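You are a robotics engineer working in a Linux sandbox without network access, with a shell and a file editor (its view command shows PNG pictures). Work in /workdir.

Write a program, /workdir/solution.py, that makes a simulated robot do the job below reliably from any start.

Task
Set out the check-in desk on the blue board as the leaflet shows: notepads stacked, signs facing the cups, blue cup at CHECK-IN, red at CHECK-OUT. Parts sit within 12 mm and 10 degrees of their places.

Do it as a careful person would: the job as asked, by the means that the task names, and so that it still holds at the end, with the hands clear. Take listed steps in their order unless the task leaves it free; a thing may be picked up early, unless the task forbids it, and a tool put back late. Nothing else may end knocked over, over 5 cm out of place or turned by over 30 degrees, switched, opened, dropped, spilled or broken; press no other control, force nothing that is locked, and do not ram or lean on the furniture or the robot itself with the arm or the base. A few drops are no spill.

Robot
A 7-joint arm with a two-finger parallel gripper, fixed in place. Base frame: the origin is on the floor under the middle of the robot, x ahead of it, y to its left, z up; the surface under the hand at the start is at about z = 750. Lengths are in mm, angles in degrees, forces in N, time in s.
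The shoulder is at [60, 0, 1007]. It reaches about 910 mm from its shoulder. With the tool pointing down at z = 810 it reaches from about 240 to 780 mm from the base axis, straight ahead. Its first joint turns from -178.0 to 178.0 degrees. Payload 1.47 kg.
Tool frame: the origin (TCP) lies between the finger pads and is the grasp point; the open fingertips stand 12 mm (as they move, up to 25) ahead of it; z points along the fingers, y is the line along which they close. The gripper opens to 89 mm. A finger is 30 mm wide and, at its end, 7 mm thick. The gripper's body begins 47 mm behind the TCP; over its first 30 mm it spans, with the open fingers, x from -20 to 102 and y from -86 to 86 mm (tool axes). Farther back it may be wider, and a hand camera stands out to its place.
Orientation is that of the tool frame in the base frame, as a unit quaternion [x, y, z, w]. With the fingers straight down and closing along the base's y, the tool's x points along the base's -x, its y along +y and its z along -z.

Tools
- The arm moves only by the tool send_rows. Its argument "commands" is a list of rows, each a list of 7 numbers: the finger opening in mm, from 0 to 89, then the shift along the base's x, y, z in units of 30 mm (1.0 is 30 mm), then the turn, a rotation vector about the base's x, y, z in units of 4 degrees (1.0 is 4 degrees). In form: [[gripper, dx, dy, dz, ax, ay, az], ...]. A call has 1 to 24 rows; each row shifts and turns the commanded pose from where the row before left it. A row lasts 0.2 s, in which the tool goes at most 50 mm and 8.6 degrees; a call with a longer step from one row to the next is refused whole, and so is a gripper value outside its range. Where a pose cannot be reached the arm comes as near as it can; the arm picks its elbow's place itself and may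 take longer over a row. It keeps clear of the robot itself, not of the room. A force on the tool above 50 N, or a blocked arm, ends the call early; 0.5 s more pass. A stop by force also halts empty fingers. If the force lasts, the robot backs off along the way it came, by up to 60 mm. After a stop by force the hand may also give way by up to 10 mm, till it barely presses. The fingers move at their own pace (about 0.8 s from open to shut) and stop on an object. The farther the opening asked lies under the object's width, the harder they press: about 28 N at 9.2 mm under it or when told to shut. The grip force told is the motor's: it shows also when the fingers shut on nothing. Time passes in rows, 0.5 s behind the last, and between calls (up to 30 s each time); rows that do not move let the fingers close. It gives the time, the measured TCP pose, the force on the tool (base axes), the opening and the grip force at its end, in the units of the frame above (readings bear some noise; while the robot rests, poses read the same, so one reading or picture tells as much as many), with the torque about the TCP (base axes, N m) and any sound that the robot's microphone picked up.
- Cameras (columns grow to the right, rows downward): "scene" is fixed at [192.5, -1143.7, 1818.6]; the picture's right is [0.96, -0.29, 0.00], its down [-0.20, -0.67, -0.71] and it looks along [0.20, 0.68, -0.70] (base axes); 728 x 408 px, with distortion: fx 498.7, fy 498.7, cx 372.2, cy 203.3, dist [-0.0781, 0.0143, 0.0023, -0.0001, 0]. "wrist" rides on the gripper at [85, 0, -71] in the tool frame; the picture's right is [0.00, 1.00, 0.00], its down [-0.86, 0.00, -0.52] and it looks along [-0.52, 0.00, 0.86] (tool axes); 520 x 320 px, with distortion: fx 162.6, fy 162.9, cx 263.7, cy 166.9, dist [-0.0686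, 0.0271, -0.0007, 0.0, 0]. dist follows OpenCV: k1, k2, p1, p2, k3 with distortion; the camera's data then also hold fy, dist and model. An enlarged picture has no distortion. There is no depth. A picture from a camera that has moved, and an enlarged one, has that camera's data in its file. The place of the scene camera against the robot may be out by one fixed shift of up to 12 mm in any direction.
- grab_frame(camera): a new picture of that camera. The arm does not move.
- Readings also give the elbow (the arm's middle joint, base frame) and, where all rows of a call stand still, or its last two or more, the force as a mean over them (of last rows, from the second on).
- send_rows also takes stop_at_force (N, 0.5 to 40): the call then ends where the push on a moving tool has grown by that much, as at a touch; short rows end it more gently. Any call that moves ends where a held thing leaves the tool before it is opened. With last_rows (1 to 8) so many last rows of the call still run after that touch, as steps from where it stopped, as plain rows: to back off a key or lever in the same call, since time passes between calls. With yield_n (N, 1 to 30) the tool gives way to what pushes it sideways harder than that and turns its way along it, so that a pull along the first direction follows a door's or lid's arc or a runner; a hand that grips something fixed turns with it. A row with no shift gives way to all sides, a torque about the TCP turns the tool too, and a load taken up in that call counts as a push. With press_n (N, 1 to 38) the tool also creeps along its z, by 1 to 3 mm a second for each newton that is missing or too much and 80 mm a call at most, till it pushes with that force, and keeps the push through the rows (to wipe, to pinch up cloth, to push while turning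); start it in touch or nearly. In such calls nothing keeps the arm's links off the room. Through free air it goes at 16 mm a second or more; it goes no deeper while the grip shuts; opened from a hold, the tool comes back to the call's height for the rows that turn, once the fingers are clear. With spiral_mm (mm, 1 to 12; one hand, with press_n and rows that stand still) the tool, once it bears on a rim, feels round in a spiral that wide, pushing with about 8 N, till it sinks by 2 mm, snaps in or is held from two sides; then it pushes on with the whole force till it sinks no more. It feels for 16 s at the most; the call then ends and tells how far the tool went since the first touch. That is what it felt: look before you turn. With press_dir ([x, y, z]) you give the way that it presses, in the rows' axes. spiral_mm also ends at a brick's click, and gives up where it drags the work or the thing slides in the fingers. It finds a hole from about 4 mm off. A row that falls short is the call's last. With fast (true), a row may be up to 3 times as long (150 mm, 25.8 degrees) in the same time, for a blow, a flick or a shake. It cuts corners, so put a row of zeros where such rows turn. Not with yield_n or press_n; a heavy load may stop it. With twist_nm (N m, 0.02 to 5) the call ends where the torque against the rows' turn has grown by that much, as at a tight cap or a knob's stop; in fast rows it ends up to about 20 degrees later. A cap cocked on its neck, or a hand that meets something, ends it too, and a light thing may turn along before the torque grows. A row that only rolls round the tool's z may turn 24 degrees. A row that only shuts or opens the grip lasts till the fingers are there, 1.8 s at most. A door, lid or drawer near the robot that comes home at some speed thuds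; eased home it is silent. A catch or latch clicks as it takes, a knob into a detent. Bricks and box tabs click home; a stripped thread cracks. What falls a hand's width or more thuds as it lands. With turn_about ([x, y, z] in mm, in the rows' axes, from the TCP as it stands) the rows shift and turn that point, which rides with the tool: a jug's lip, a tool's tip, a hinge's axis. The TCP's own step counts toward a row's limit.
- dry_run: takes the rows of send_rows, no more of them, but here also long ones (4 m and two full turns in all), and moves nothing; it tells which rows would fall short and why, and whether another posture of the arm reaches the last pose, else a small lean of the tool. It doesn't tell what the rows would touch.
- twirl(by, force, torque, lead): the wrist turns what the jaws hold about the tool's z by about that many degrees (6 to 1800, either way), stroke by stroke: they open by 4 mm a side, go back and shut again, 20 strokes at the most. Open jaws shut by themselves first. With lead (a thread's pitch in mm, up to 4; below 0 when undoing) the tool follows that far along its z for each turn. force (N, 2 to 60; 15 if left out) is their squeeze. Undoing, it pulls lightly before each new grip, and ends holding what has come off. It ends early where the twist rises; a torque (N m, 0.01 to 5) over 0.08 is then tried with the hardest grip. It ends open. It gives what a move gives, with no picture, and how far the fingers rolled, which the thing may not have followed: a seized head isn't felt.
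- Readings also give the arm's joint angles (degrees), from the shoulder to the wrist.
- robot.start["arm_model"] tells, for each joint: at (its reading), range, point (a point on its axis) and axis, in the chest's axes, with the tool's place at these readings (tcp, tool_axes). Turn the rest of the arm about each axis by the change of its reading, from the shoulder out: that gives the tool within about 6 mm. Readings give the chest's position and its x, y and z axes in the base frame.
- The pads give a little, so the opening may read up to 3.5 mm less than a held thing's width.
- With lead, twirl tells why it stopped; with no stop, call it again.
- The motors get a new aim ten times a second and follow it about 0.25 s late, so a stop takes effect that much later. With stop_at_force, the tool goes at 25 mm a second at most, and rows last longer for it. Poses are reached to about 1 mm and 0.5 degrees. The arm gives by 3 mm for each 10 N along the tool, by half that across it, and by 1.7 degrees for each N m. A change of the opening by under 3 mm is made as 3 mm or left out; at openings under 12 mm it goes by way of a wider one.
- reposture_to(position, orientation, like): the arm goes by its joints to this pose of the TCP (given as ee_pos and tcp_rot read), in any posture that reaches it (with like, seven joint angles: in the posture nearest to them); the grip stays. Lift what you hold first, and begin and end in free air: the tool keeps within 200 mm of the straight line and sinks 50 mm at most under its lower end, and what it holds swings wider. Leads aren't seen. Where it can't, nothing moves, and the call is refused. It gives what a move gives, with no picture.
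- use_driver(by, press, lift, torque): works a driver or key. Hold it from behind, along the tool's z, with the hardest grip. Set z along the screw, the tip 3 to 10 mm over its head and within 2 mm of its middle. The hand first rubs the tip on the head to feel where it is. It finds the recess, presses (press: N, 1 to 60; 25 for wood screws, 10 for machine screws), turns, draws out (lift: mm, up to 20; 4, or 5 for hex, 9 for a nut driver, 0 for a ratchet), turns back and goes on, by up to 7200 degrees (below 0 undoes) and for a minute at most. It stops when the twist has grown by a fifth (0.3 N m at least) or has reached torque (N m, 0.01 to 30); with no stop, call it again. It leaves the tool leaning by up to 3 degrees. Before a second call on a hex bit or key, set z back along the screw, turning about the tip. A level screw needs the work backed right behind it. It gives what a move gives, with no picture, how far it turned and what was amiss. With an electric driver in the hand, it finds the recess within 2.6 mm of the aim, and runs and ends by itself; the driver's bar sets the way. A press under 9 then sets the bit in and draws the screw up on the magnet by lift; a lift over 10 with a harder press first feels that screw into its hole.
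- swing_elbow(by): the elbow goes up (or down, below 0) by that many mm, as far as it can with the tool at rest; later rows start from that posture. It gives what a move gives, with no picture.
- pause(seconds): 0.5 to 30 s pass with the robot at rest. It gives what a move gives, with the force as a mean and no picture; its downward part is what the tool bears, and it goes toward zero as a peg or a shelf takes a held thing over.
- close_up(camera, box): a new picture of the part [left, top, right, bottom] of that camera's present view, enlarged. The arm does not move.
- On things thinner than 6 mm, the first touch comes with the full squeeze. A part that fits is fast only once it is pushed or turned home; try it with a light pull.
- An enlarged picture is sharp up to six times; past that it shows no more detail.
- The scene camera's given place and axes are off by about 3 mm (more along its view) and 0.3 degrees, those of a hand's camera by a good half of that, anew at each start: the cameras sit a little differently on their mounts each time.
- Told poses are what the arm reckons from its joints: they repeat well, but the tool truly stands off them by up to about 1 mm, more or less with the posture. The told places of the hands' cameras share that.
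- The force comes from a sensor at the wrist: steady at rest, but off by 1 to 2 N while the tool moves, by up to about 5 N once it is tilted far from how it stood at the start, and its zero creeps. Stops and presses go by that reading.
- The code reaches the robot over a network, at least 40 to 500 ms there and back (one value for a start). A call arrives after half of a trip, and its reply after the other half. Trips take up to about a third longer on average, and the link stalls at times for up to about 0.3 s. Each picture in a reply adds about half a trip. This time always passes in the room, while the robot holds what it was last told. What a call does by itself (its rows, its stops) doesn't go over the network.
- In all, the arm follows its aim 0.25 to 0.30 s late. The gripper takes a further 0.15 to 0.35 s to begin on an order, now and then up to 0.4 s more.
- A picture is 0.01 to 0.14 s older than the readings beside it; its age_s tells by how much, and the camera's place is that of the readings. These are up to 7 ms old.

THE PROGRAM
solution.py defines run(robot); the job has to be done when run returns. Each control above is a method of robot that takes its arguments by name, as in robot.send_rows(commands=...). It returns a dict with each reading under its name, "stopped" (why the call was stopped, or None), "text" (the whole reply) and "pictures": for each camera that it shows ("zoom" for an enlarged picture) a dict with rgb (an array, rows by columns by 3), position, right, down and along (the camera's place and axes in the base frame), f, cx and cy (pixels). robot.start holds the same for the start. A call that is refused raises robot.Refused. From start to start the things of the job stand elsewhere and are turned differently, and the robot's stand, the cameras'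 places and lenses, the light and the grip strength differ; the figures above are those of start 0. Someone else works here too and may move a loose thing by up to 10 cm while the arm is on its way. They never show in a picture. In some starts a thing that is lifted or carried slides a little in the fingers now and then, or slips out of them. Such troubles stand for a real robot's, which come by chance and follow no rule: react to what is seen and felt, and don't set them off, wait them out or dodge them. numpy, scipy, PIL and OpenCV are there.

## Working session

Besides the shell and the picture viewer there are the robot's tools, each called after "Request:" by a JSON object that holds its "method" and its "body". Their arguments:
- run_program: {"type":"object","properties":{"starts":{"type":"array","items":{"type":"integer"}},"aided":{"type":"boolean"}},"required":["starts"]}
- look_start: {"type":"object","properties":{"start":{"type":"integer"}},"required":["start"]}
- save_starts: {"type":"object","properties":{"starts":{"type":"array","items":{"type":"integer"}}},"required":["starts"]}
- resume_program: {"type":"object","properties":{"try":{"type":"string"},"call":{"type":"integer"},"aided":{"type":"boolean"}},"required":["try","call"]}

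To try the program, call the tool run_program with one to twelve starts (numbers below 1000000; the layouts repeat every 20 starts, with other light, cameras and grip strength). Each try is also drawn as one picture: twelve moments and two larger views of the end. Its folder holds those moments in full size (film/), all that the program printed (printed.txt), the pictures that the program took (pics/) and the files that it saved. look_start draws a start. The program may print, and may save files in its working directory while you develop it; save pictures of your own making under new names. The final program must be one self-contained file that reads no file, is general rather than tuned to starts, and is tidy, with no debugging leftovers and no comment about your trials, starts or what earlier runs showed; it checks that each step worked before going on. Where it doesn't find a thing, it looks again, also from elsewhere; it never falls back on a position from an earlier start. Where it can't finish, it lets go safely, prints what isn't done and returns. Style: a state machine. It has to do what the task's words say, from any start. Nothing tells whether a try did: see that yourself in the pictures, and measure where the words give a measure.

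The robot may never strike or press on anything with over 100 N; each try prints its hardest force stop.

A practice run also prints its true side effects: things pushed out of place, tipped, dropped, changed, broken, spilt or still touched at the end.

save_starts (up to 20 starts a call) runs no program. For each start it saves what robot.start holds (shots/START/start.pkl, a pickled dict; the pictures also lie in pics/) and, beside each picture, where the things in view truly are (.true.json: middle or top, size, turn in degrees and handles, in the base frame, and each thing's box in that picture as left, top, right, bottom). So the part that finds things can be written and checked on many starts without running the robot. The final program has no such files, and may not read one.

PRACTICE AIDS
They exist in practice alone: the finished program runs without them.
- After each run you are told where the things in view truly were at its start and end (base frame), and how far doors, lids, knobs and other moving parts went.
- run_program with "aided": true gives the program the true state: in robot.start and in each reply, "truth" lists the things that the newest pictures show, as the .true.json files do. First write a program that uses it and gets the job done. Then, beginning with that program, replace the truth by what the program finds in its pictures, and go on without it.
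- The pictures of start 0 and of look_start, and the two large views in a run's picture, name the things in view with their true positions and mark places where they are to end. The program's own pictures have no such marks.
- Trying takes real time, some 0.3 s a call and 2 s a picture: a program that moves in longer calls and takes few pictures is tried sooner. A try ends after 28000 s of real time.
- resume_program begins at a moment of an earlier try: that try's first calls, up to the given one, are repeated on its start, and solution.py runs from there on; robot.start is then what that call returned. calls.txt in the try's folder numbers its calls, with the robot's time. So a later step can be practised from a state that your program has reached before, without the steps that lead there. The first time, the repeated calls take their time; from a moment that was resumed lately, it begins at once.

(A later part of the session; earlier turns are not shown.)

```bash
cd /workdir && wc -l src/*.py && cat build.sh && cat src/a_core.py
```

```text
   374 src/a_core.py
   397 src/b_plan.py
   166 src/c_see.py
   234 src/d_view.py
   213 src/e_find.py
   297 src/f_desk.py
   389 src/g_job.py
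  2070 total
#!/bin/bash
# ./build.sh dev [extra files]  -> solution.py with harness;  ./build.sh final -> stripped
cd /workdir
if [ "$1" = dev ]; then shift; cat src/[a-g]_*.py dev/harness.py "$@" > solution.py
else cat src/[a-g]_*.py | grep -v '^ *DBG(' > solution.py; fi
python3 -m py_compile solution.py && wc -l solution.py
"""Sets out the check-in desk on the blue board, in the order of the leaflet."""
import itertools
from dataclasses import dataclass, replace
from enum import Enum
from functools import cache, cached_property

import cv2
import numpy as np
from scipy.spatial import ConvexHull
from scipy.spatial.transform import Rotation

# --------------------------------------------------------------------------
# Frames (4 x 4 matrices; mm and degrees)
# --------------------------------------------------------------------------


def shift(x=0.0, y=0.0, z=0.0):
    T = np.eye(4)
    T[:3, 3] = x, y, z
    return T


def turn(axis, angle):
    T = np.eye(4)
    T[:3, :3] = Rotation.from_euler(axis, angle, degrees=True).as_matrix()
    return T


def flat(x, y, z, yaw):
    return shift(x, y, z) @ turn("z", yaw)


def apply(T, points):
    return np.asarray(points, float) @ T[:3, :3].T + T[:3, 3]


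def inverse(T):
    return np.linalg.inv(T)


def wrap(angle):
    return (angle + 180.0) % 360.0 - 180.0


def yaw_of(T):
    return np.degrees(np.arctan2(T[1, 0], T[0, 0]))


def tilt_of(T):
    return np.degrees(np.arccos(np.clip(T[2, 2], -1, 1)))


def difference(A, B):
    """The shift and the rotation vector that lead from frame A to frame B."""
    return B[:3, 3] - A[:3, 3], Rotation.from_matrix(B[:3, :3] @ A[:3, :3].T).as_rotvec(degrees=True)


def blend(A, B, t):
    move, spin = difference(A, B)
    T = shift(*(A[:3, 3] + t * move))
    T[:3, :3] = Rotation.from_rotvec(t * spin, degrees=True).as_matrix() @ A[:3, :3]
    return T


def line(A, B, step=20.0, swing=5.0):
    """Frames from A (left out) to B, no farther apart than the given step and swing."""
    move, spin = difference(A, B)
    n = max(1, int(np.ceil(max(np.linalg.norm(move) / step, np.linalg.norm(spin) / swing))))
    return [blend(A, B, (i + 1) / n) for i in range(n)]


def leaning(heading, lean, roll=0.0):
    """The tool pointing down, its tip swung towards `heading` by `lean`, the camera on that side."""
    return turn("z", heading) @ turn("y", -lean) @ turn("x", 180) @ turn("z", roll)


# --------------------------------------------------------------------------
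# Shapes of the parts, and their places as the leaflet shows them
# --------------------------------------------------------------------------

TABLE = 750.0
BOARD_THICKNESS = 6.0
RAIL_HEIGHT = 24.0
RACK_BACK = 185.5
PAD_DEPTH, PAD_WIDTH, PAD_THICKNESS = 177.0, 210.0, 5.6
PAD_REST, SIGN_REST = 40.0, 20.0
SIGN_DEPTH, SIGN_WIDTH, SIGN_FACE, SIGN_LEAN = 67.0, 206.0, 55.5, 34.0
SIGN_SAG = 2.0   # a sign that hangs by its face lands this much nearer
HOLDER_FLOOR, NESTING = 4.0, 8.3


def box(x0, x1, y0, y1, z0, z1):
    return "box", np.array([x0 + x1, y0 + y1, z0 + z1]) / 2, np.array([x1 - x0, y1 - y0, z1 - z0]) / 2


def drum(radius, z0, z1):
    return "drum", np.array([0, 0, z0 + z1]) / 2, np.array([radius, radius, (z1 - z0) / 2])


# A part's frame lies in the middle of its foot, with x pointing away from the robot once it is placed.
SOLIDS = {
    "pot": [drum(46, 0, 100)],
    "eraser": [box(-70, 70, -26, 26, 0, 38)],
    "notepad": [box(-89, 89, -105, 105, 0, 6)],
    "sign": [box(-34, 34, -103, 103, 0, 2), box(-34, -14, -103, 103, 0, 28), box(-18, 0, -103, 103, 0, 47)],
    "holder": [drum(30, 0, 31)],
    "cup": [drum(29, 0, 40), drum(34, 40, 80)],
    "gel": [drum(21, 0, 80), drum(13, 80, 104)],
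    "notepad rest": [box(-60, 60, 52, 68, -PAD_REST, 0), box(-60, 60, -68, -52, -PAD_REST, 0),
                     box(-22, 22, -52, 52, -PAD_REST, 8 - PAD_REST)],
    "sign rest": [box(-40, 40, -68, 68, -SIGN_REST, 0)],
    "rack": [box(24, RACK_BACK, 52, 68, 0, RAIL_HEIGHT), box(24, RACK_BACK, -68, -52, 0, RAIL_HEIGHT),
             box(RACK_BACK, RACK_BACK + 10, -105, 105, 0, 40)],
    "board": [box(-200, 200, -270, 270, -200, 0)],
    "table": [box(0, 3000, -2000, 2000, -500, 0)],   # from its near edge on
    "robot": [(shape, middle + offset, half) for offset, (shape, middle, half) in (
        ((60, 0, 0), drum(66, 700, 1067)), ((-105, 178, 0), drum(30, 700, 1600)),
        ((0, 0, 0), box(-140, 160, -125, 235, 600, 742)))],
    "screen": [box(0, 200, -270, 270, -50, 300)],
}
MAST = np.array([(-105, 178, 740), (-105, 178, 1600)])
ROBOT = [("robot", np.eye(4))]
GROUND = ("table", "board")
ROUND = ("pot", "holder", "cup", "gel")
PAD_PLACE = RACK_BACK - PAD_DEPTH / 2
OVERHANG = 42.0   # a notepad is set down this far short of its place, and then pushed home

# Name, kind and place in the board's frame, in the order of the leaflet's steps.
LEAFLET = [
    ("pen pot", "pot", (115, 200, 0)),
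    ("eraser", "eraser", (115, -200, 0)),
    ("lower notepad", "notepad", (PAD_PLACE, 0, RAIL_HEIGHT)),
    ("upper notepad", "notepad", (PAD_PLACE, 0, RAIL_HEIGHT + PAD_THICKNESS)),
    ("CHECK-IN sign", "sign", (-50, 150, 0)),
    ("CHECK-OUT sign", "sign", (-50, -150, 0)),
    ("CHECK-IN holder", "holder", (-140, 150, 0)),
    ("CHECK-OUT holder", "holder", (-140, -150, 0)),
    ("blue cup", "cup", (-140, 150, HOLDER_FLOOR)),
    ("red cup", "cup", (-140, -150, HOLDER_FLOOR)),
    ("hand gel", "gel", (-140, 0, 0)),
]


def distance(obstacles, points):
    """Distance from each point to the nearest of the obstacles, given as (kind, frame)."""
    nearest = np.full(points.shape[:-1], np.inf)
    for kind, T in obstacles:
        local = (points - T[:3, 3]) @ T[:3, :3]
        for shape, middle, half in SOLIDS[kind]:
            d = np.abs(local - middle)
            if shape == "drum":
                d = np.stack([np.hypot(d[..., 0], d[..., 1]), d[..., 2]], -1) - half[1:]
            else:
                d = d - half
            nearest = np.minimum(nearest, np.linalg.norm(np.maximum(d, 0), axis=-1) + np.minimum(d.max(-1), 0))
    return nearest


def hull_points(kind):
    """Points on the outside of a part, as rows of x, y, z and a radius of zero."""
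    points = []
    for shape, middle, half in SOLIDS[kind]:
        if shape == "drum":
            angles = np.radians(np.arange(0, 360, 30))
            unit = [(np.cos(a), np.sin(a), z) for a in angles for z in (-1, 0, 1)] + [(0, 0, -1)]
        else:
            unit = list(itertools.product(*(np.linspace(-1, 1, 2 + int(h / 13)) for h in half)))
        points.append(middle + half * np.array(unit))
    return np.pad(np.vstack(points), ((0, 0), (0, 1)))


# --------------------------------------------------------------------------
# Model of the hand and the arm
# --------------------------------------------------------------------------

CAMERA_IN_TOOL = np.array([85.0, 0.0, -71.0])
WRIST_IN_TOOL = np.array([0.0, 0.0, -247.0])
FINGER_WIDTH = 30.0


def fingertip(opening):
    """How far the fingertips stand ahead of the TCP."""
    return float(np.interp(opening, [0, 25, 50, 70, 89], [24, 24, 22, 18.5, 12]))


def hand_points(opening):
    """Spheres (x, y, z, radius in the tool frame) that outline the hand."""
    tip, half = fingertip(opening), opening / 2
    knuckle_y = np.interp(opening, [4, 25, 50, 89], [54, 63, 73, 86])
    knuckle_z = np.interp(opening, [4, 25, 50, 89], [-39, -42, -52, -70])
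    side = [(x, half + y, tip - z, 0) for x in (-15, 0, 15) for y in (0, 7) for z in (0, 20, 40)]
    side += [(x, half + 14, tip - z, 0) for x in (-8, 8) for z in (9, 28)]
    side += [(0, half + 12, tip - 47, 10), (0, half + 26, tip - 60, 9),
             (0, knuckle_y - 5, knuckle_z - 5, 7), (0, knuckle_y - 9, knuckle_z - 18, 8)]
    side += [(x * hx, y, z, 8) for z, hx in ((-55, 16), (-80, 20), (-110, 25), (-145, 29))
             for x in (-1, 0, 1) for y in (15, 42)]
    side += [(-55, 17, z, 0) for z in (-82, -120)]
    side = np.array(side, float)
    rest = [(91, 0, -84, 23), (60, 0, -110, 10), (0, 0, -180, 48), (0, 0, -220, 46), (0, 0, -260, 50)]
    return np.vstack([side, side * [1, -1, 1, 1], rest])


def clearance(obstacles, frames, spheres):
    """The least gap between the obstacles and the spheres, for each of the frames that carry them."""
    frames = np.reshape(frames, (-1, 4, 4))
    points = spheres[:, :3] @ frames[:, :3, :3].transpose(0, 2, 1) + frames[:, None, :3, 3]
    return (distance(obstacles, points) - spheres[:, 3]).min(1)


class Kinematics:
    """Forward and inverse kinematics for many postures at once."""

    def __init__(self, start):
        model = start["arm_model"]
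        chest = shift(*start["chest position"])
        chest[:3, :3] = np.array(start["chest axes"], float).T
        self.zero = np.array(model["at"], float)
        self.low, self.high = np.array(model["range"], float).T
        self.points = apply(chest, model["point"])
        axes = np.array(model["axis"], float) @ chest[:3, :3].T
        self.axes = axes / np.linalg.norm(axes, axis=1, keepdims=True)
        self.tool = shift(*apply(chest, model["tcp"]))
        self.tool[:3, :3] = Rotation.from_matrix(chest[:3, :3] @ np.array(model["tool_axes"], float).T).as_matrix()
        self.shoulder = self.points[1]

    def forward(self, q):
        """Tool frames, and a point and the axis of each joint."""
        R, t = np.tile(np.eye(3), (len(q), 1, 1)), np.zeros((len(q), 3))
        points, axes = [], []
        for i in range(7):
            points.append(R @ self.points[i] + t)
            axes.append(R @ self.axes[i])
            R = R @ Rotation.from_rotvec(np.outer(q[:, i] - self.zero[i], self.axes[i]), degrees=True).as_matrix()
            t = points[-1] - R @ self.points[i]
        T = np.tile(np.eye(4), (len(q), 1, 1))
        T[:, :3, :3], T[:, :3, 3] = R, t
        return T @ self.tool, np.stack(points, 1), np.stack(axes, 1)

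    def solve(self, goal, q, rounds=40):
        """Postures near q that reach the goal, with the elbow kept up; and by how much they miss it."""
        q = np.array(q, float)
        for i in range(rounds + 1):
            T, points, axes = self.forward(q)
            spin = Rotation.from_matrix(goal[:3, :3] @ T[:, :3, :3].transpose(0, 2, 1)).as_rotvec()
            error = np.hstack([goal[:3, 3] - T[:, :3, 3], 200 * spin])
            if i == rounds:
                return q, np.linalg.norm(error, axis=1)
            J = np.concatenate([np.cross(axes, T[:, None, :3, 3] - points), 200 * axes], 2).transpose(0, 2, 1)
            J_inv = J.transpose(0, 2, 1) @ np.linalg.inv(J @ J.transpose(0, 2, 1) + 50 * np.eye(6))
            wish = 0.3 * (np.clip(self.low + 20 - q, 0, None) - np.clip(q - self.high + 20, 0, None))
            wish[:, 2] -= 0.15 * q[:, 2]
            wish = wish[..., None] * (i < rounds - 2)
            step = (np.degrees(J_inv @ error[..., None]) + wish - J_inv @ J @ wish)[..., 0]
            step *= 20 / np.maximum(np.abs(step).max(1, keepdims=True), 20)
            q = np.clip(q + step, self.low + 2, self.high - 2)

    def bearing(self, point):
        return np.degrees(np.arctan2(point[1] - self.shoulder[1], point[0] - self.shoulder[0]))

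    def postures(self, goal):
        """The distinct elbow-up postures that reach the goal."""
        heading = self.bearing(apply(goal, WRIST_IN_TOOL))
        seeds = [(heading, 10, 0, 110, q5, q6, q7)
                 for q5, q6 in ((0, 60), (0, -40), (90, 70), (-90, 70), (70, -60), (-70, -60)) for q7 in (-100, 0, 100)]
        q, miss = self.solve(goal, seeds)
        found = []
        for posture in q[(miss < 1) & (np.abs(q[:, 2]) < 60)]:
            if all(np.abs(posture - other).max() > 25 for other in found):
                found.append(posture)
        return np.reshape(found, (-1, 7))

    def follow(self, frames, q):
        """Postures along a path (step, posture, joint) from each first posture, and the strain of each."""
        track, strain = [], np.zeros(len(q))
        for T in frames:
            reached, miss = self.solve(T, q, 5)
            margin = np.minimum(reached - self.low, self.high - reached)
            strain = np.maximum(strain, 10 * miss + np.clip(np.abs(reached - q).max(1) - 12, 0, None)
                                + np.clip([25, 20, 25, 8, 25, 15, 30] - margin, 0, None).sum(1)
                                + 0.5 * np.abs(reached[:, 3] - reached[:, 3].clip(45, 164)))
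            q = reached
            track.append(q)
        return np.array(track), strain

    def forearm_clearance(self, obstacles, q):
        _, points, axes = self.forward(q)
        spheres = [points[:, 4] - axes[:, 4] * back for back in (0, 70, 140, 210)]
        return (distance(obstacles, np.stack(spheres, 1)) - [60, 48, 48, 52]).min(1)

    def elbow_clearance(self, q):
        return (distance(ROBOT, self.forward(q)[1][:, 2:4]) - [30, 58]).min(1)


# --------------------------------------------------------------------------
# Moving the arm
# --------------------------------------------------------------------------


class Trouble(Exception):
    """A step did not go as planned."""


class Arm:
    def __init__(self, robot):
        self.robot = robot
        self.model = Kinematics(robot.start)
        self.reading = robot.start
        self.opening = float(robot.start["width"])

    @property
    def pose(self):
        T = shift(*self.reading["ee_pos"])
        T[:3, :3] = Rotation.from_quat(self.reading["tcp_rot"]).as_matrix()
        return T

    @property
    def joints(self):
        return np.array(self.reading["joint angles"], float)

    @property
    def width(self):
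        return self.reading["width"]

    @property
    def force(self):
        return np.array(self.reading["contact_force"], float)

    def rows(self, frames):
        rows, last = [], self.pose
        for goal in frames:
            for T in line(last, goal, 45, 8):
                move, spin = difference(last, T)
                rows.append([self.opening, *(move / 30).tolist(), *(spin / 4).tolist()])
                last = T
        return rows

    def follow(self, frames, **guard):
        """Runs through the frames, one a row. Tells why it was stopped, or None."""
        rows = self.rows(frames) + [[self.opening] + [0.0] * 6]
        for i in range(0, len(rows), 24):
            self.reading = self.robot.send_rows(commands=rows[i:i + 24], **guard)
            if self.reading["stopped"]:
                DBG("stopped:", self.reading["stopped"], self.reading["ee_pos"], self.force)
                return self.reading["stopped"]
        DBG("  at", np.round(frames[-1][:3, 3], 1), "err", *np.round(difference(frames[-1], self.pose), 1), "F", self.force, "w", self.width, "q", self.joints.round().astype(int))
        return None

    def move(self, goal, step=25.0, swing=5.0, **guard):
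        return self.follow(line(self.pose, goal, step, swing), **guard)

    def misses(self, goal, by=4.0):
        move, spin = difference(self.pose, goal)
        return np.linalg.norm(move) > by or np.linalg.norm(spin) > by / 2

    def grip(self, opening):
        """Asks for an opening, and waits till the fingers stand still."""
        self.opening = float(opening)
        self.reading = self.robot.send_rows(commands=[[self.opening] + [0.0] * 6] * 3)
        for _ in range(4):
            before = self.width
            self.rest()
            if abs(self.width - before) < 2:
                break
        DBG("  grip", opening, "->", self.width, self.reading["gripper_force"], "F", self.force, self.reading["wrist_torque"], self.reading["ee_pos"])

    def rest(self, seconds=0.5):
        self.reading = self.robot.pause(seconds=seconds)

    def reposture(self, goal, q):
        self.reading = self.robot.reposture_to(
            position=goal[:3, 3].tolist(), orientation=Rotation.from_matrix(goal[:3, :3]).as_quat().tolist(),
            like=np.round(q, 1).tolist())
        DBG("  repo", np.round(goal[:3, 3], 1), "err", *np.round(difference(goal, self.pose), 1), "want", np.round(q).astype(int), "q", self.joints.round().astype(int), self.reading["stopped"])
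        return self.reading["stopped"]
```

```bash
cd /workdir && cat src/b_plan.py
```

```text
# --------------------------------------------------------------------------
# Grasps and paths
# --------------------------------------------------------------------------


EVERY_WAY = range(0, 360, 15)
LYING = 86   # the tilt of a slightly tapered part on its side


@dataclass
class Grasp:
    """One way to take and set down a part. Frames are the tool's, relative to the part at rest."""
    way_in: list          # the hovering place, the place round the part, and any move before the jaws shut
    hold: np.ndarray      # relative to the part while it is carried
    landing: np.ndarray   # where the part touches down
    way_out: list         # after the jaws have opened
    opening: float        # on the way in
    squeeze: float        # the opening asked while the part is held
    release: float        # on the way out
    width: tuple          # the range that the opening reads while the part is held
    cost: float = 0.0


def plain_grasp(hold, rise, opening, squeeze, width, cost):
    """The hand comes and goes straight over the part; a steep one comes along its fingers, as the part may be lying."""
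    above = shift(0, 0, rise) @ hold
    hover = hold @ shift(0, 0, -rise) if hold[2, 2] > -0.75 else above
    return Grasp([hover, hold], hold, hold, [above], opening, squeeze, opening, width, cost)


def wall_grasps(leans, radius, height, depth, taper, opening, width):
    """Pinches of a round wall, one finger inside, the tips `depth` below the rim."""
    grasps = []
    for heading, side, (lean, roll) in itertools.product(EVERY_WAY, (1, -1), leans):
        hold = (turn("z", heading) @ shift(0, side * radius, height) @ turn("x", -side * taper)
                @ shift(0, 0, -depth / 2) @ leaning(0, lean, roll) @ shift(0, 0, depth / 2 - fingertip(0)))
        grasps.append(plain_grasp(hold, depth + 45, opening, 0, width, lean / 8))
    return grasps


def outer_grasps(leans, height, bite, size, opening, squeeze, rise, headings=EVERY_WAY, along=(0,)):
    """Grips across a part that bear at `height`, with the tips `bite` beyond that."""
    return [plain_grasp(turn("z", heading) @ shift(x, 0, height) @ leaning(0, lean, roll) @ shift(0, 0, bite - fingertip(size)),
                        rise, opening, squeeze, (squeeze - 2, size + 5), lean / 8 + abs(x) / 10)
            for heading, (lean, roll), x in itertools.product(headings, leans, along)]


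def end_grasps():
    """Grips for a lying holder, from its rim to its floor."""
    return [plain_grasp(turn("z", heading) @ shift(14, 0, 15.5) @ turn("y", 90) @ leaning(side, lean) @ shift(0, 0, -fingertip(31)),
                        55, 44, 21, (27, 36), 8 + lean / 8)
            for heading, side, lean in itertools.product(EVERY_WAY, (90, -90), (0, 20))]


def dearer(grasps, cost):
    return [replace(grasp, cost=grasp.cost + cost) for grasp in grasps]


def with_narrow(grasps, opening):
    """The grasps, and each once more for a cramped spot, with the jaws only just wide enough."""
    return grasps + dearer([replace(grasp, opening=opening) for grasp in grasps], 10)


def tipping_grasps():
    """Grips for an eraser on its side. It is set on an edge, tilted so far that it drops onto its felt."""
    grasps = []
    for side, heading, lean in itertools.product((1, -1), (0, 180), (0, 15, 30)):
        hold = shift(0, side * 19, 19) @ turn("x", -side * 90) @ leaning(heading, lean) @ shift(0, 0, 8 - fingertip(38))
        landing = shift(0, -side * 26) @ turn("x", side * 40) @ shift(0, side * 26) @ hold
        grasps.append(Grasp([hold @ shift(0, 0, -60), hold], hold, landing, [landing @ shift(0, 0, -50)],
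                            58, 26, 48, (28, 43), 10 + lean / 8))
    return grasps


def sign_grasps():
    """Pinches of the sign's face; the card is never squeezed edge to edge.

    Where the arm cannot reach along the face's slope, the closing jaws tip the sign onto its front edge."""
    grasps = []
    for tip, along, slant, side in itertools.product((0, 17, 34), range(-75, 76, 25), (0, 15, 30, 45, 55), (1, -1)):
        on_face = shift(0, along, SIGN_FACE - 12) @ leaning(90 * side, slant) @ shift(0, 0, 8 - fingertip(0))
        face, tipped = (shift(-SIGN_DEPTH / 2) @ turn("y", SIGN_LEAN - t) for t in (0, tip))
        hold, entry = face @ on_face, tipped @ on_face
        landing = shift(SIGN_SAG) @ hold
        opening = 22 + 1.8 * SIGN_FACE * np.sin(np.radians(tip))
        grasps.append(Grasp([shift(*tipped[:3, 2] * 65) @ entry, entry], hold, landing, [shift(*face[:3, 2] * 65) @ landing],
                            opening, 0, 20, (0.25, 4), abs(along) / 20 + slant / 15 + tip / 6))
    return grasps


def notepad_grasps():
    """Pinches of the notepad's near edge.

    The hand is too deep to lie level over the desk. It comes in pitched down and lifts the edge on its
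    lower finger till pad and jaws are parallel; it sets the far edge down first and rolls out the same way."""
    grasps = []
    for lift, pitch, skew, roll in itertools.product((12, 19), (12, 20), (0, -15, 15, -28, 28, -38, 38), (90, -90)):
        def jaws(angle, under):
            """The tool, pitched by the angle, with the edge that far under its middle plane."""
            return turn("y", angle) @ shift(0, 0, under) @ leaning(skew, 90, roll) @ shift(0, 0, 32 - fingertip(0))

        def tilted(pivot, angle):
            return shift(pivot - PAD_DEPTH / 2) @ turn("y", angle) @ shift(-pivot)

        edge = shift(-PAD_DEPTH / 2)
        entry = edge @ jaws(25, 12.5)
        lifted = tilted(PAD_DEPTH / 2 + 60, lift) @ jaws(0, PAD_THICKNESS / 2)
        down = shift(-OVERHANG, 0, 6) @ edge @ jaws(34, 16)
        grasps.append(Grasp([shift(-58, 0, 28) @ entry, entry, lifted], edge @ jaws(0, PAD_THICKNESS / 2),
                            shift(-OVERHANG) @ tilted(PAD_DEPTH, pitch) @ jaws(0, PAD_THICKNESS / 2),
                            [down, shift(-14) @ down, shift(-50, 0, 12) @ down], 33, 0, 32, (1.5, 9),
                            (lift - 12) / 2 + (pitch - 12) / 6 + skew ** 2 / 200))
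    return grasps


def grasps_for(name, kind, fallen):
    def leans(*angles):
        return list(itertools.product(angles, (0, 180) if fallen else (0,)))

    steep = leans(45, 60, 75, 90) if fallen else []
    from_below = leans(90, 105, 120, 135, 155) if fallen else []
    if kind == "pot":
        return (wall_grasps(leans(0, 12, 24, 34), 44, 100, 30, 3.5, 26, (0.25, 16))
                + wall_grasps(steep[:2], 44, 100, 22, 3.5, 22, (0.25, 16))
                + dearer(outer_grasps(steep[2:] + from_below, 16, 7, 80, 89, 68, 70), 10))
    if kind == "eraser":
        along = (0, -10, 10, -28, 28, -45, 45)
        cramped = outer_grasps(leans(0, 12, 24), 31, 4, 52, 62, 40, 60, (0, 180), along)
        return (outer_grasps(leans(0, 12, 24), 22, 10, 52, 72, 40, 70, (0, 180), along)
                + dearer(cramped, 12) + with_narrow(tipping_grasps(), 46) * fallen)
    if kind == "notepad":
        return notepad_grasps()
    if kind == "sign":
        return sign_grasps()
    if kind == "holder":
        return (with_narrow(outer_grasps(leans(0, 12, 24, 34) + steep, 22, 9, 60, 76, 50, 60)
                            + outer_grasps(from_below, 9, 7, 57, 72, 46, 60), 67)
                + dearer(wall_grasps(leans(0, 12, 24, 34) + steep[:2], 29, 31, 18, 4.5, 20, (0.25, 14)), 10) + end_grasps() * fallen)
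    if kind == "gel":
        return (with_narrow(outer_grasps(leans(0, 12, 24, 34), 62, 10, 42, 62, 30, 85)
                            + outer_grasps(steep, 58, 6, 42, 62, 30, 70) + outer_grasps(from_below[:8], 25, 6, 42, 62, 30, 70), 49)
                + dearer(outer_grasps(leans(0, 12, 24, 34) + steep, 96, 7, 25, 36, 14, 60), 14))
    if name == "red cup" and not fallen:
        return outer_grasps(leans(0), 78.5, 4.5, 66, 80, 56, 45)
    return (with_narrow(outer_grasps(leans(0, 12, 24), 80, 16, 66, 84, 57, 65), 78)
            + with_narrow(outer_grasps(steep, 58, 8, 63, 84, 56, 70), 74)
            + with_narrow(outer_grasps(from_below, 22, 8, 53, 72, 47, 60), 63))


def load_points(kind, grasp):
    """The hand with the part in it."""
    part = hull_points(kind)
    part[:, :3] = apply(inverse(grasp.hold), part[:, :3])
    return np.vstack([hand_points(grasp.width[1]), part])


def through(frames, step=20.0, swing=5.0):
    return frames[:1] + [T for A, B in zip(frames, frames[1:]) for T in line(A, B, step, swing)]


@dataclass
class Plan:
    grasp: Grasp
    goal: np.ndarray      # the part's frame when it is set down; a round part may be turned as suits the arm
    posture: np.ndarray   # at the hovering place
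    cost: float


@dataclass
class Push:
    way: list             # the tool's frames: hovering, behind the part, and on to the end
    opening: float
    posture: np.ndarray   # at the hovering place
    goal: np.ndarray      # the part's frame at the end


class Planner:
    def __init__(self, model):
        self.model = model

    def arc(self, A, B, bulge, twist):
        """The tool's level way from A to over B, with the wrist going round the robot's column.

        Halfway, the wrist is set aside by `bulge` and the hand is turned about it by `twist`."""
        wrists = [apply(T, WRIST_IN_TOOL)[:2] - self.model.shoulder[:2] for T in (A, B)]
        radius = [np.hypot(*wrist) for wrist in wrists]
        bearing = [np.arctan2(wrist[1], wrist[0]) for wrist in wrists]
        aside = (B - A)[1::-1, 3] * (1, -1) / (np.linalg.norm((B - A)[:2, 3]) + 50)
        span = max(np.linalg.norm((B - A)[:2, 3]), np.hypot((bearing[1] - bearing[0]) * max(radius), radius[1] - radius[0]))
        n = int(max(np.hypot(span, 2.5 * bulge) / 22, np.linalg.norm(difference(A, B)[1]) / 4 + 0.7 * abs(twist),
                    abs(bearing[1] - bearing[0]) * 15, 3))
        spin, frames = wrap(2 * np.degrees(np.arctan2(*Rotation.from_matrix(B[:3, :3] @ A[:3, :3].T).as_quat()[2:]))), []
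        for t in np.linspace(0, 1, n + 1):
            t = 0.5 * t + 0.5 * t * t * (3 - 2 * t)
            T = turn("z", t * spin + twist * np.sin(np.pi * t)) @ blend(A, turn("z", -spin) @ B, t)
            angle, r = np.interp(t, (0, 1), bearing), np.interp(t, (0, 1), radius)
            wrist = self.model.shoulder[:2] + r * np.array([np.cos(angle), np.sin(angle)]) + bulge * np.sin(np.pi * t) * aside
            T[:3, 3] = *(wrist - (T[:3, :3] @ WRIST_IN_TOOL)[:2]), min(A[2, 3], B[2, 3])
            frames.append(T)
        return np.array(frames)

    @staticmethod
    def rises(frames, spheres, obstacles, gap):
        """By how much each frame has to be raised for the spheres to clear the obstacles."""
        rises, raised = np.full(len(frames), 256.0), frames.copy()
        for step in (128, 64, 32, 16, 8, 4):
            raised[:, 2, 3] = frames[:, 2, 3] + rises - step
            rises -= step * (clearance(obstacles, raised, spheres) > gap)
        return rises

    def carry(self, A, B, spheres, obstacles, bulge=0, twist=0, gap=22.0):
        """A way from A to over B that is no higher than the obstacles call for, or None."""
        frames = self.arc(A, B, bulge, twist)
        rises = self.rises(frames, spheres, obstacles, gap)
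        if rises.max() == 256:
            return None
        rises[[0, -1]] = np.maximum(rises[[0, -1]], [A[2, 3], B[2, 3]] - frames[0, 2, 3])
        apart = np.abs(np.arange(len(frames))[:, None] - np.arange(len(frames)))
        frames[:, 2, 3] += (rises - 14 * np.clip(apart - 1, 0, None)).max(1)
        return line(A, frames[0], 15)[:-1] + list(frames)

    def lowest_carry(self, A, q, B, kind, grasp, obstacles, gap):
        """Of the ways that the arm can follow from the posture q, the one that keeps the part lowest and nearest to the board."""
        spheres, board = load_points(kind, grasp), [o for o in obstacles if o[0] == "board"]
        twists = np.sign(B[1, 3] - A[1, 3]) * np.array([0, 25, 45] if kind == "notepad" else [0])
        ways, margin = [], min(25, clearance(ROBOT, [A, B], spheres).min() - 1)
        for twist, bulge in itertools.product(twists, (0, -70, 70, -140, 140, -210, 210)):
            way = self.carry(A, B, spheres, obstacles, bulge, twist, gap)
            if way is not None and (bulge == twist == 0 or clearance(ROBOT, way, spheres).min() > margin):
                part = (np.array(way) @ inverse(grasp.hold))[:, :3, 3]
                exposure = (part[:, 2] - TABLE + 0.5 * (distance(board, part * (1, 1, 0) + (0, 0, TABLE - 90)) + 60).clip(0)).mean()
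                strain = self.strain(way + line(way[-1], B), np.array([q]), obstacles)[0]
                if strain < 100:
                    ways.append((exposure * (0.5 + len(way) / 50) + 2 * strain, way))
        return min(ways, key=lambda way: way[0])[1] if ways else None

    def strain(self, frames, q, obstacles):
        """How hard it is for the arm to follow the frames, from each of the first postures."""
        track, strain = self.model.follow(frames, q)
        forearm, elbow = (gaps.reshape(track.shape[:2]).min(0) for gaps in (
            self.model.forearm_clearance(obstacles + ROBOT, track.reshape(-1, 7)), self.model.elbow_clearance(track.reshape(-1, 7))))
        return (strain + np.clip(25 - forearm, 0, None) + 100 * (forearm < 3) + np.clip(10 - elbow, 0, None) / 4
                + np.abs(track[..., [4, 6]]).max(0).sum(1) / 100)

    def best_posture(self, frames, obstacles):
        """The first posture from which the arm follows the frames most easily, and its strain."""
        q = self.model.postures(frames[0])
        if not len(q):
            return None, np.inf
        strain = self.strain(frames, q, obstacles)
        return q[strain.argmin()], strain.min()

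    def end_cost(self, part, frames, openings, obstacles):
        """For each grasp, how cramped and how awkward the hand is between its two frames at one end of the way."""
        far, near = np.moveaxis(part @ np.array(frames), 1, 0)
        tools = np.stack([far + t * (near - far) for t in (0, 0.4, 0.65, 0.85, 1)], 1)
        wrists = near[:, :3, 3] + near[:, :3, :3] @ WRIST_IN_TOOL - self.model.shoulder
        reach = np.linalg.norm(wrists, axis=1)
        camera_side = (near[:, :2, 0] * wrists[:, :2]).sum(1) / np.linalg.norm(wrists[:, :2], axis=1)
        ground = [o for o in obstacles if o[0] in GROUND]
        things = ROBOT + [o for o in obstacles if o[0] not in GROUND and np.linalg.norm((o[1] - part)[:2, 3]) < 500]
        gap, free = np.zeros(len(tools)), (reach < 725) & (near[:, 2, 2] < 0.1)
        for these, opening in itertools.product((ground, things), set(openings)):
            some = free & (np.array(openings) == opening)
            gap[some] = clearance(these, tools[some], hand_points(opening)).reshape(-1, tools.shape[1]).min(1)
            free[some] = gap[some] > 1
        return np.clip(20 - gap, 0, None) ** 2 / 20 + np.clip(reach - 640, 0, None) / 10 + 1 - camera_side + 100 * ~free

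    def goals(self, part, target):
        """The frames in which the part may end at the target, each with a cost."""
        if part.kind not in ROUND:
            return [(target, 0)]
        if part.fallen:
            return [(target @ turn("z", spin), 0) for spin in range(0, 360, 30)]
        swung = self.model.bearing(target[:3, 3]) - self.model.bearing(part.frame[:3, 3]) + yaw_of(part.frame) - yaw_of(target)
        return [(target @ turn("z", swung + extra), abs(extra) / 60) for extra in (0, -30, 30, -60, 60)]

    def plan(self, desk, part, targets):
        """The grasp and the posture that best suit both ends of the way to one of the targets, or None."""
        source, on_the_way = part.frame, desk.obstacles(desk.moving_with(part))
        grasps = grasps_for(part.name, part.kind, part.fallen)
        if any(tilt_of(target) > 45 for target in targets):
            grasps = [replace(g, way_out=g.way_in[:1]) for g in grasps]
        first = self.end_cost(source, [g.way_in[:2] for g in grasps], [g.opening for g in grasps], desk.around(part, source))
        first += [g.cost + sum(max(0, 15 - np.linalg.norm(difference(tool, source @ g.hold)[1]) / 3) for tool in part.failures())
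                  for g in grasps]
        if part.kind == "notepad":   # a hand that points along the way can take it round the pot
            first += [8 * ((source @ g.hold)[1, 2] * (part.place - source)[1, 3] < 20) for g in grasps]
        grasps, first = [g for g, cost in zip(grasps, first) if cost < 100], first[first < 100]
        options = []
        for target in targets if grasps else ():
            at_target = desk.around(part, target)
            for goal, extra in self.goals(part, target):
                last = self.end_cost(goal, [[g.way_out[0], g.landing] for g in grasps], [g.release for g in grasps], at_target)
                options += [(cost, g, goal) for cost, g in zip(first + last + extra, grasps) if cost < 100]
        best = None
        for count, (cost, g, goal) in enumerate(sorted(options, key=lambda option: option[0])[:150]):
            if best and (cost + 3 > best.cost or count >= 40):
                break
            way = self.carry(source @ g.way_in[-1], goal @ g.landing, load_points(part.kind, g), on_the_way)
            if way is not None:
                frames = (through([source @ T for T in g.way_in]) + way[:-1]
                          + through([way[-1]] + [goal @ T for T in [g.landing] + g.way_out]))
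                posture, strain = self.best_posture(frames, on_the_way)
                if strain < 100 and (best is None or cost + strain < best.cost):
                    best = Plan(g, goal, posture, cost + strain)
        DBG("  plan", len(grasps), len(options), best and (round(float(best.cost), 1), round(best.grasp.cost, 1), best.grasp.opening, np.round(best.grasp.hold[:3, 2], 2).tolist(), np.round(best.grasp.hold[:3, 3]).tolist(), best.posture.round().tolist(), best.goal[:3, 3].round().tolist()))
        return best

    def next_move(self, desk, part):
        """A plan that takes the part to its place. Where that is hard, one that stands or lays it in the open."""
        choices = [(0, [desk.target(part)])] if desk.is_ready_for(part) else []
        if part.fallen or not choices:
            spots = desk.spare_spots(part)
            choices.append((20, spots))
            if part.fallen and part.kind in ROUND:
                attitudes = [(heading, LYING) for heading in (180, 90, -90, 0)] + [(0, 180)] * int(tilt_of(part.frame) > 135)
                choices += [(25, [spot @ resting(desk.look(part), turn("z", self.model.bearing(spot[:3, 3]) + heading) @ turn("y", tilt))])
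                            for heading, tilt in attitudes for spot in spots[:2]]
        best = None
        for extra, targets in choices:
            if best and best.cost < extra + 15:
                break
            plan = self.plan(desk, part, targets)
            if plan and tilt_of(plan.goal) > 45:
                extra += self.onward_cost(desk, part, plan.goal, tilt_of(plan.goal) > 135)
            if plan and (best is None or plan.cost + extra < best.cost):
                best = replace(plan, cost=plan.cost + extra)
        return best

    def onward_cost(self, desk, part, frame, inverted):
        """How hard it would be to take the part from the frame to its place."""
        present, part.frame = part.frame, frame
        plan = None if inverted else self.plan(desk, part, [part.place])
        part.frame = present
        return plan.cost if plan else 100 + 200 * inverted

    def push(self, desk, pad):
        """The first push of a notepad that there is room for and that has not failed, with a fingertip on either side of its line."""
        stances = [(opening, side) for side in (0, 12, -12, 24, -24, 36, -36) for opening in (70, 88, 45) if opening / 2 - abs(side) > 5]
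        for heading, aside, course in desk.pushes(pad):
            lanes, obstacles = [flat(*T[:2, 3], 0, yaw_of(T) + heading) @ shift(0, aside) for T in course], desk.around(pad, course[-1])
            hull, half = apply(inverse(lanes[0]) @ pad.frame, hull_points(pad.kind)[:, :3]), (PAD_WIDTH if heading % 180 else PAD_DEPTH) / 2
            for lean, (opening, side) in itertools.product((0, -15, -30), stances):
                edge = hull[np.abs(hull[:, 1] - side) < opening / 2 + 14]
                if abs(aside + side) + opening / 2 > PAD_DEPTH / 2 - 7:
                    continue
                start, _, bottom = edge[edge[:, 0] < edge[:, 0].min() + 15].min(0)
                heights = [z + dz for z in (course[-1][2, 3], bottom, desk.board[2, 3]) for dz in (-3, 1.2) if z + dz < bottom + 3]
                for height, gap, roll in itertools.product(heights, (25, 7), (0, 180)):
                    tool = shift(0, side, height) @ turn("y", -lean) @ shift(-FINGER_WIDTH / 2, 0, fingertip(opening)) @ leaning(0, 0, roll)
                    way = [lanes[0] @ shift(start - gap, 0, up) @ tool for up in (100, 0)] + [lane @ shift(-half) @ tool for lane in lanes[1:]]
                    tried = any(np.linalg.norm((failed - way[1])[:3, 3]) < 10 for failed in pad.failures())
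                    if not tried and clearance(obstacles + ROBOT, through(way, 5), hand_points(opening)).min() > 0.5:
                        posture, strain = self.best_posture(through(way), obstacles)
                        if strain < 18:
                            DBG("  push", heading, len(course), course[-1][:3, 3].round(), opening, side, round(height, 1), gap, roll, lean, round(strain), way[1][:3, 3].round())
                            return Push(way, opening, posture, course[-1])
        raise Trouble(f"there is no way to push the {pad.name}")

    def swing_is_free(self, q0, q1, spheres, obstacles):
        """Whether the arm stays clear when its joints go evenly from one posture to the other."""
        q = np.linspace(q0, q1, int(np.abs(q1 - q0).max() / 3) + 2)
        tools, steps = self.model.forward(q)[0], np.arange(len(q))
        to_things, to_robot = (np.minimum(clearance(things, tools, spheres), self.model.forearm_clearance(things, q))
                               for things in (obstacles, ROBOT))
        for gaps, margin in ((to_things, 45), (to_robot, 15), (self.model.elbow_clearance(q), 8)):
            needed = np.minimum(margin, np.minimum(gaps[0] - 3 + 1.5 * steps, gaps[-1] - 3 + 1.5 * steps[::-1]))
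            if (gaps < needed).any():
                return False
        return True

    def route(self, start, q0, goal, q1, spheres, obstacles):
        """How far to rise before and to sink after a swing, and the postures that the swing goes through."""
        rises = (0, 50, 100, 160, 220)
        ends = []
        for T, q in ((start, q0), (goal, q1)):
            raised = [(0, q)]
            for rise in rises[1:]:
                (q,), (miss,) = self.model.solve(shift(0, 0, rise) @ T, [q], 12)
                if miss > 2 or self.model.forearm_clearance(ROBOT, q[None])[0] < 5:
                    break
                raised.append((rise, q))
            ends.append(raised)
        pairs = sorted(itertools.product(*ends), key=lambda pair: pair[0][0] + pair[1][0])
        for share in (None, 0.5, 0.0, 1.0):
            for (up, first), (down, last) in pairs:
                postures = [first, last]
                if share is not None:
                    between = first + share * (last - first)
                    bearing = np.clip(self.model.bearing(blend(start, goal, share)[:3, 3]), -70, 70)
                    postures.insert(1, np.array([bearing, -10, 0, 110, between[4] / 2, 60, between[6]]))
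                if all(self.swing_is_free(a, b, spheres, obstacles) for a, b in zip(postures, postures[1:])):
                    return up, postures[1:], down
        return None
```

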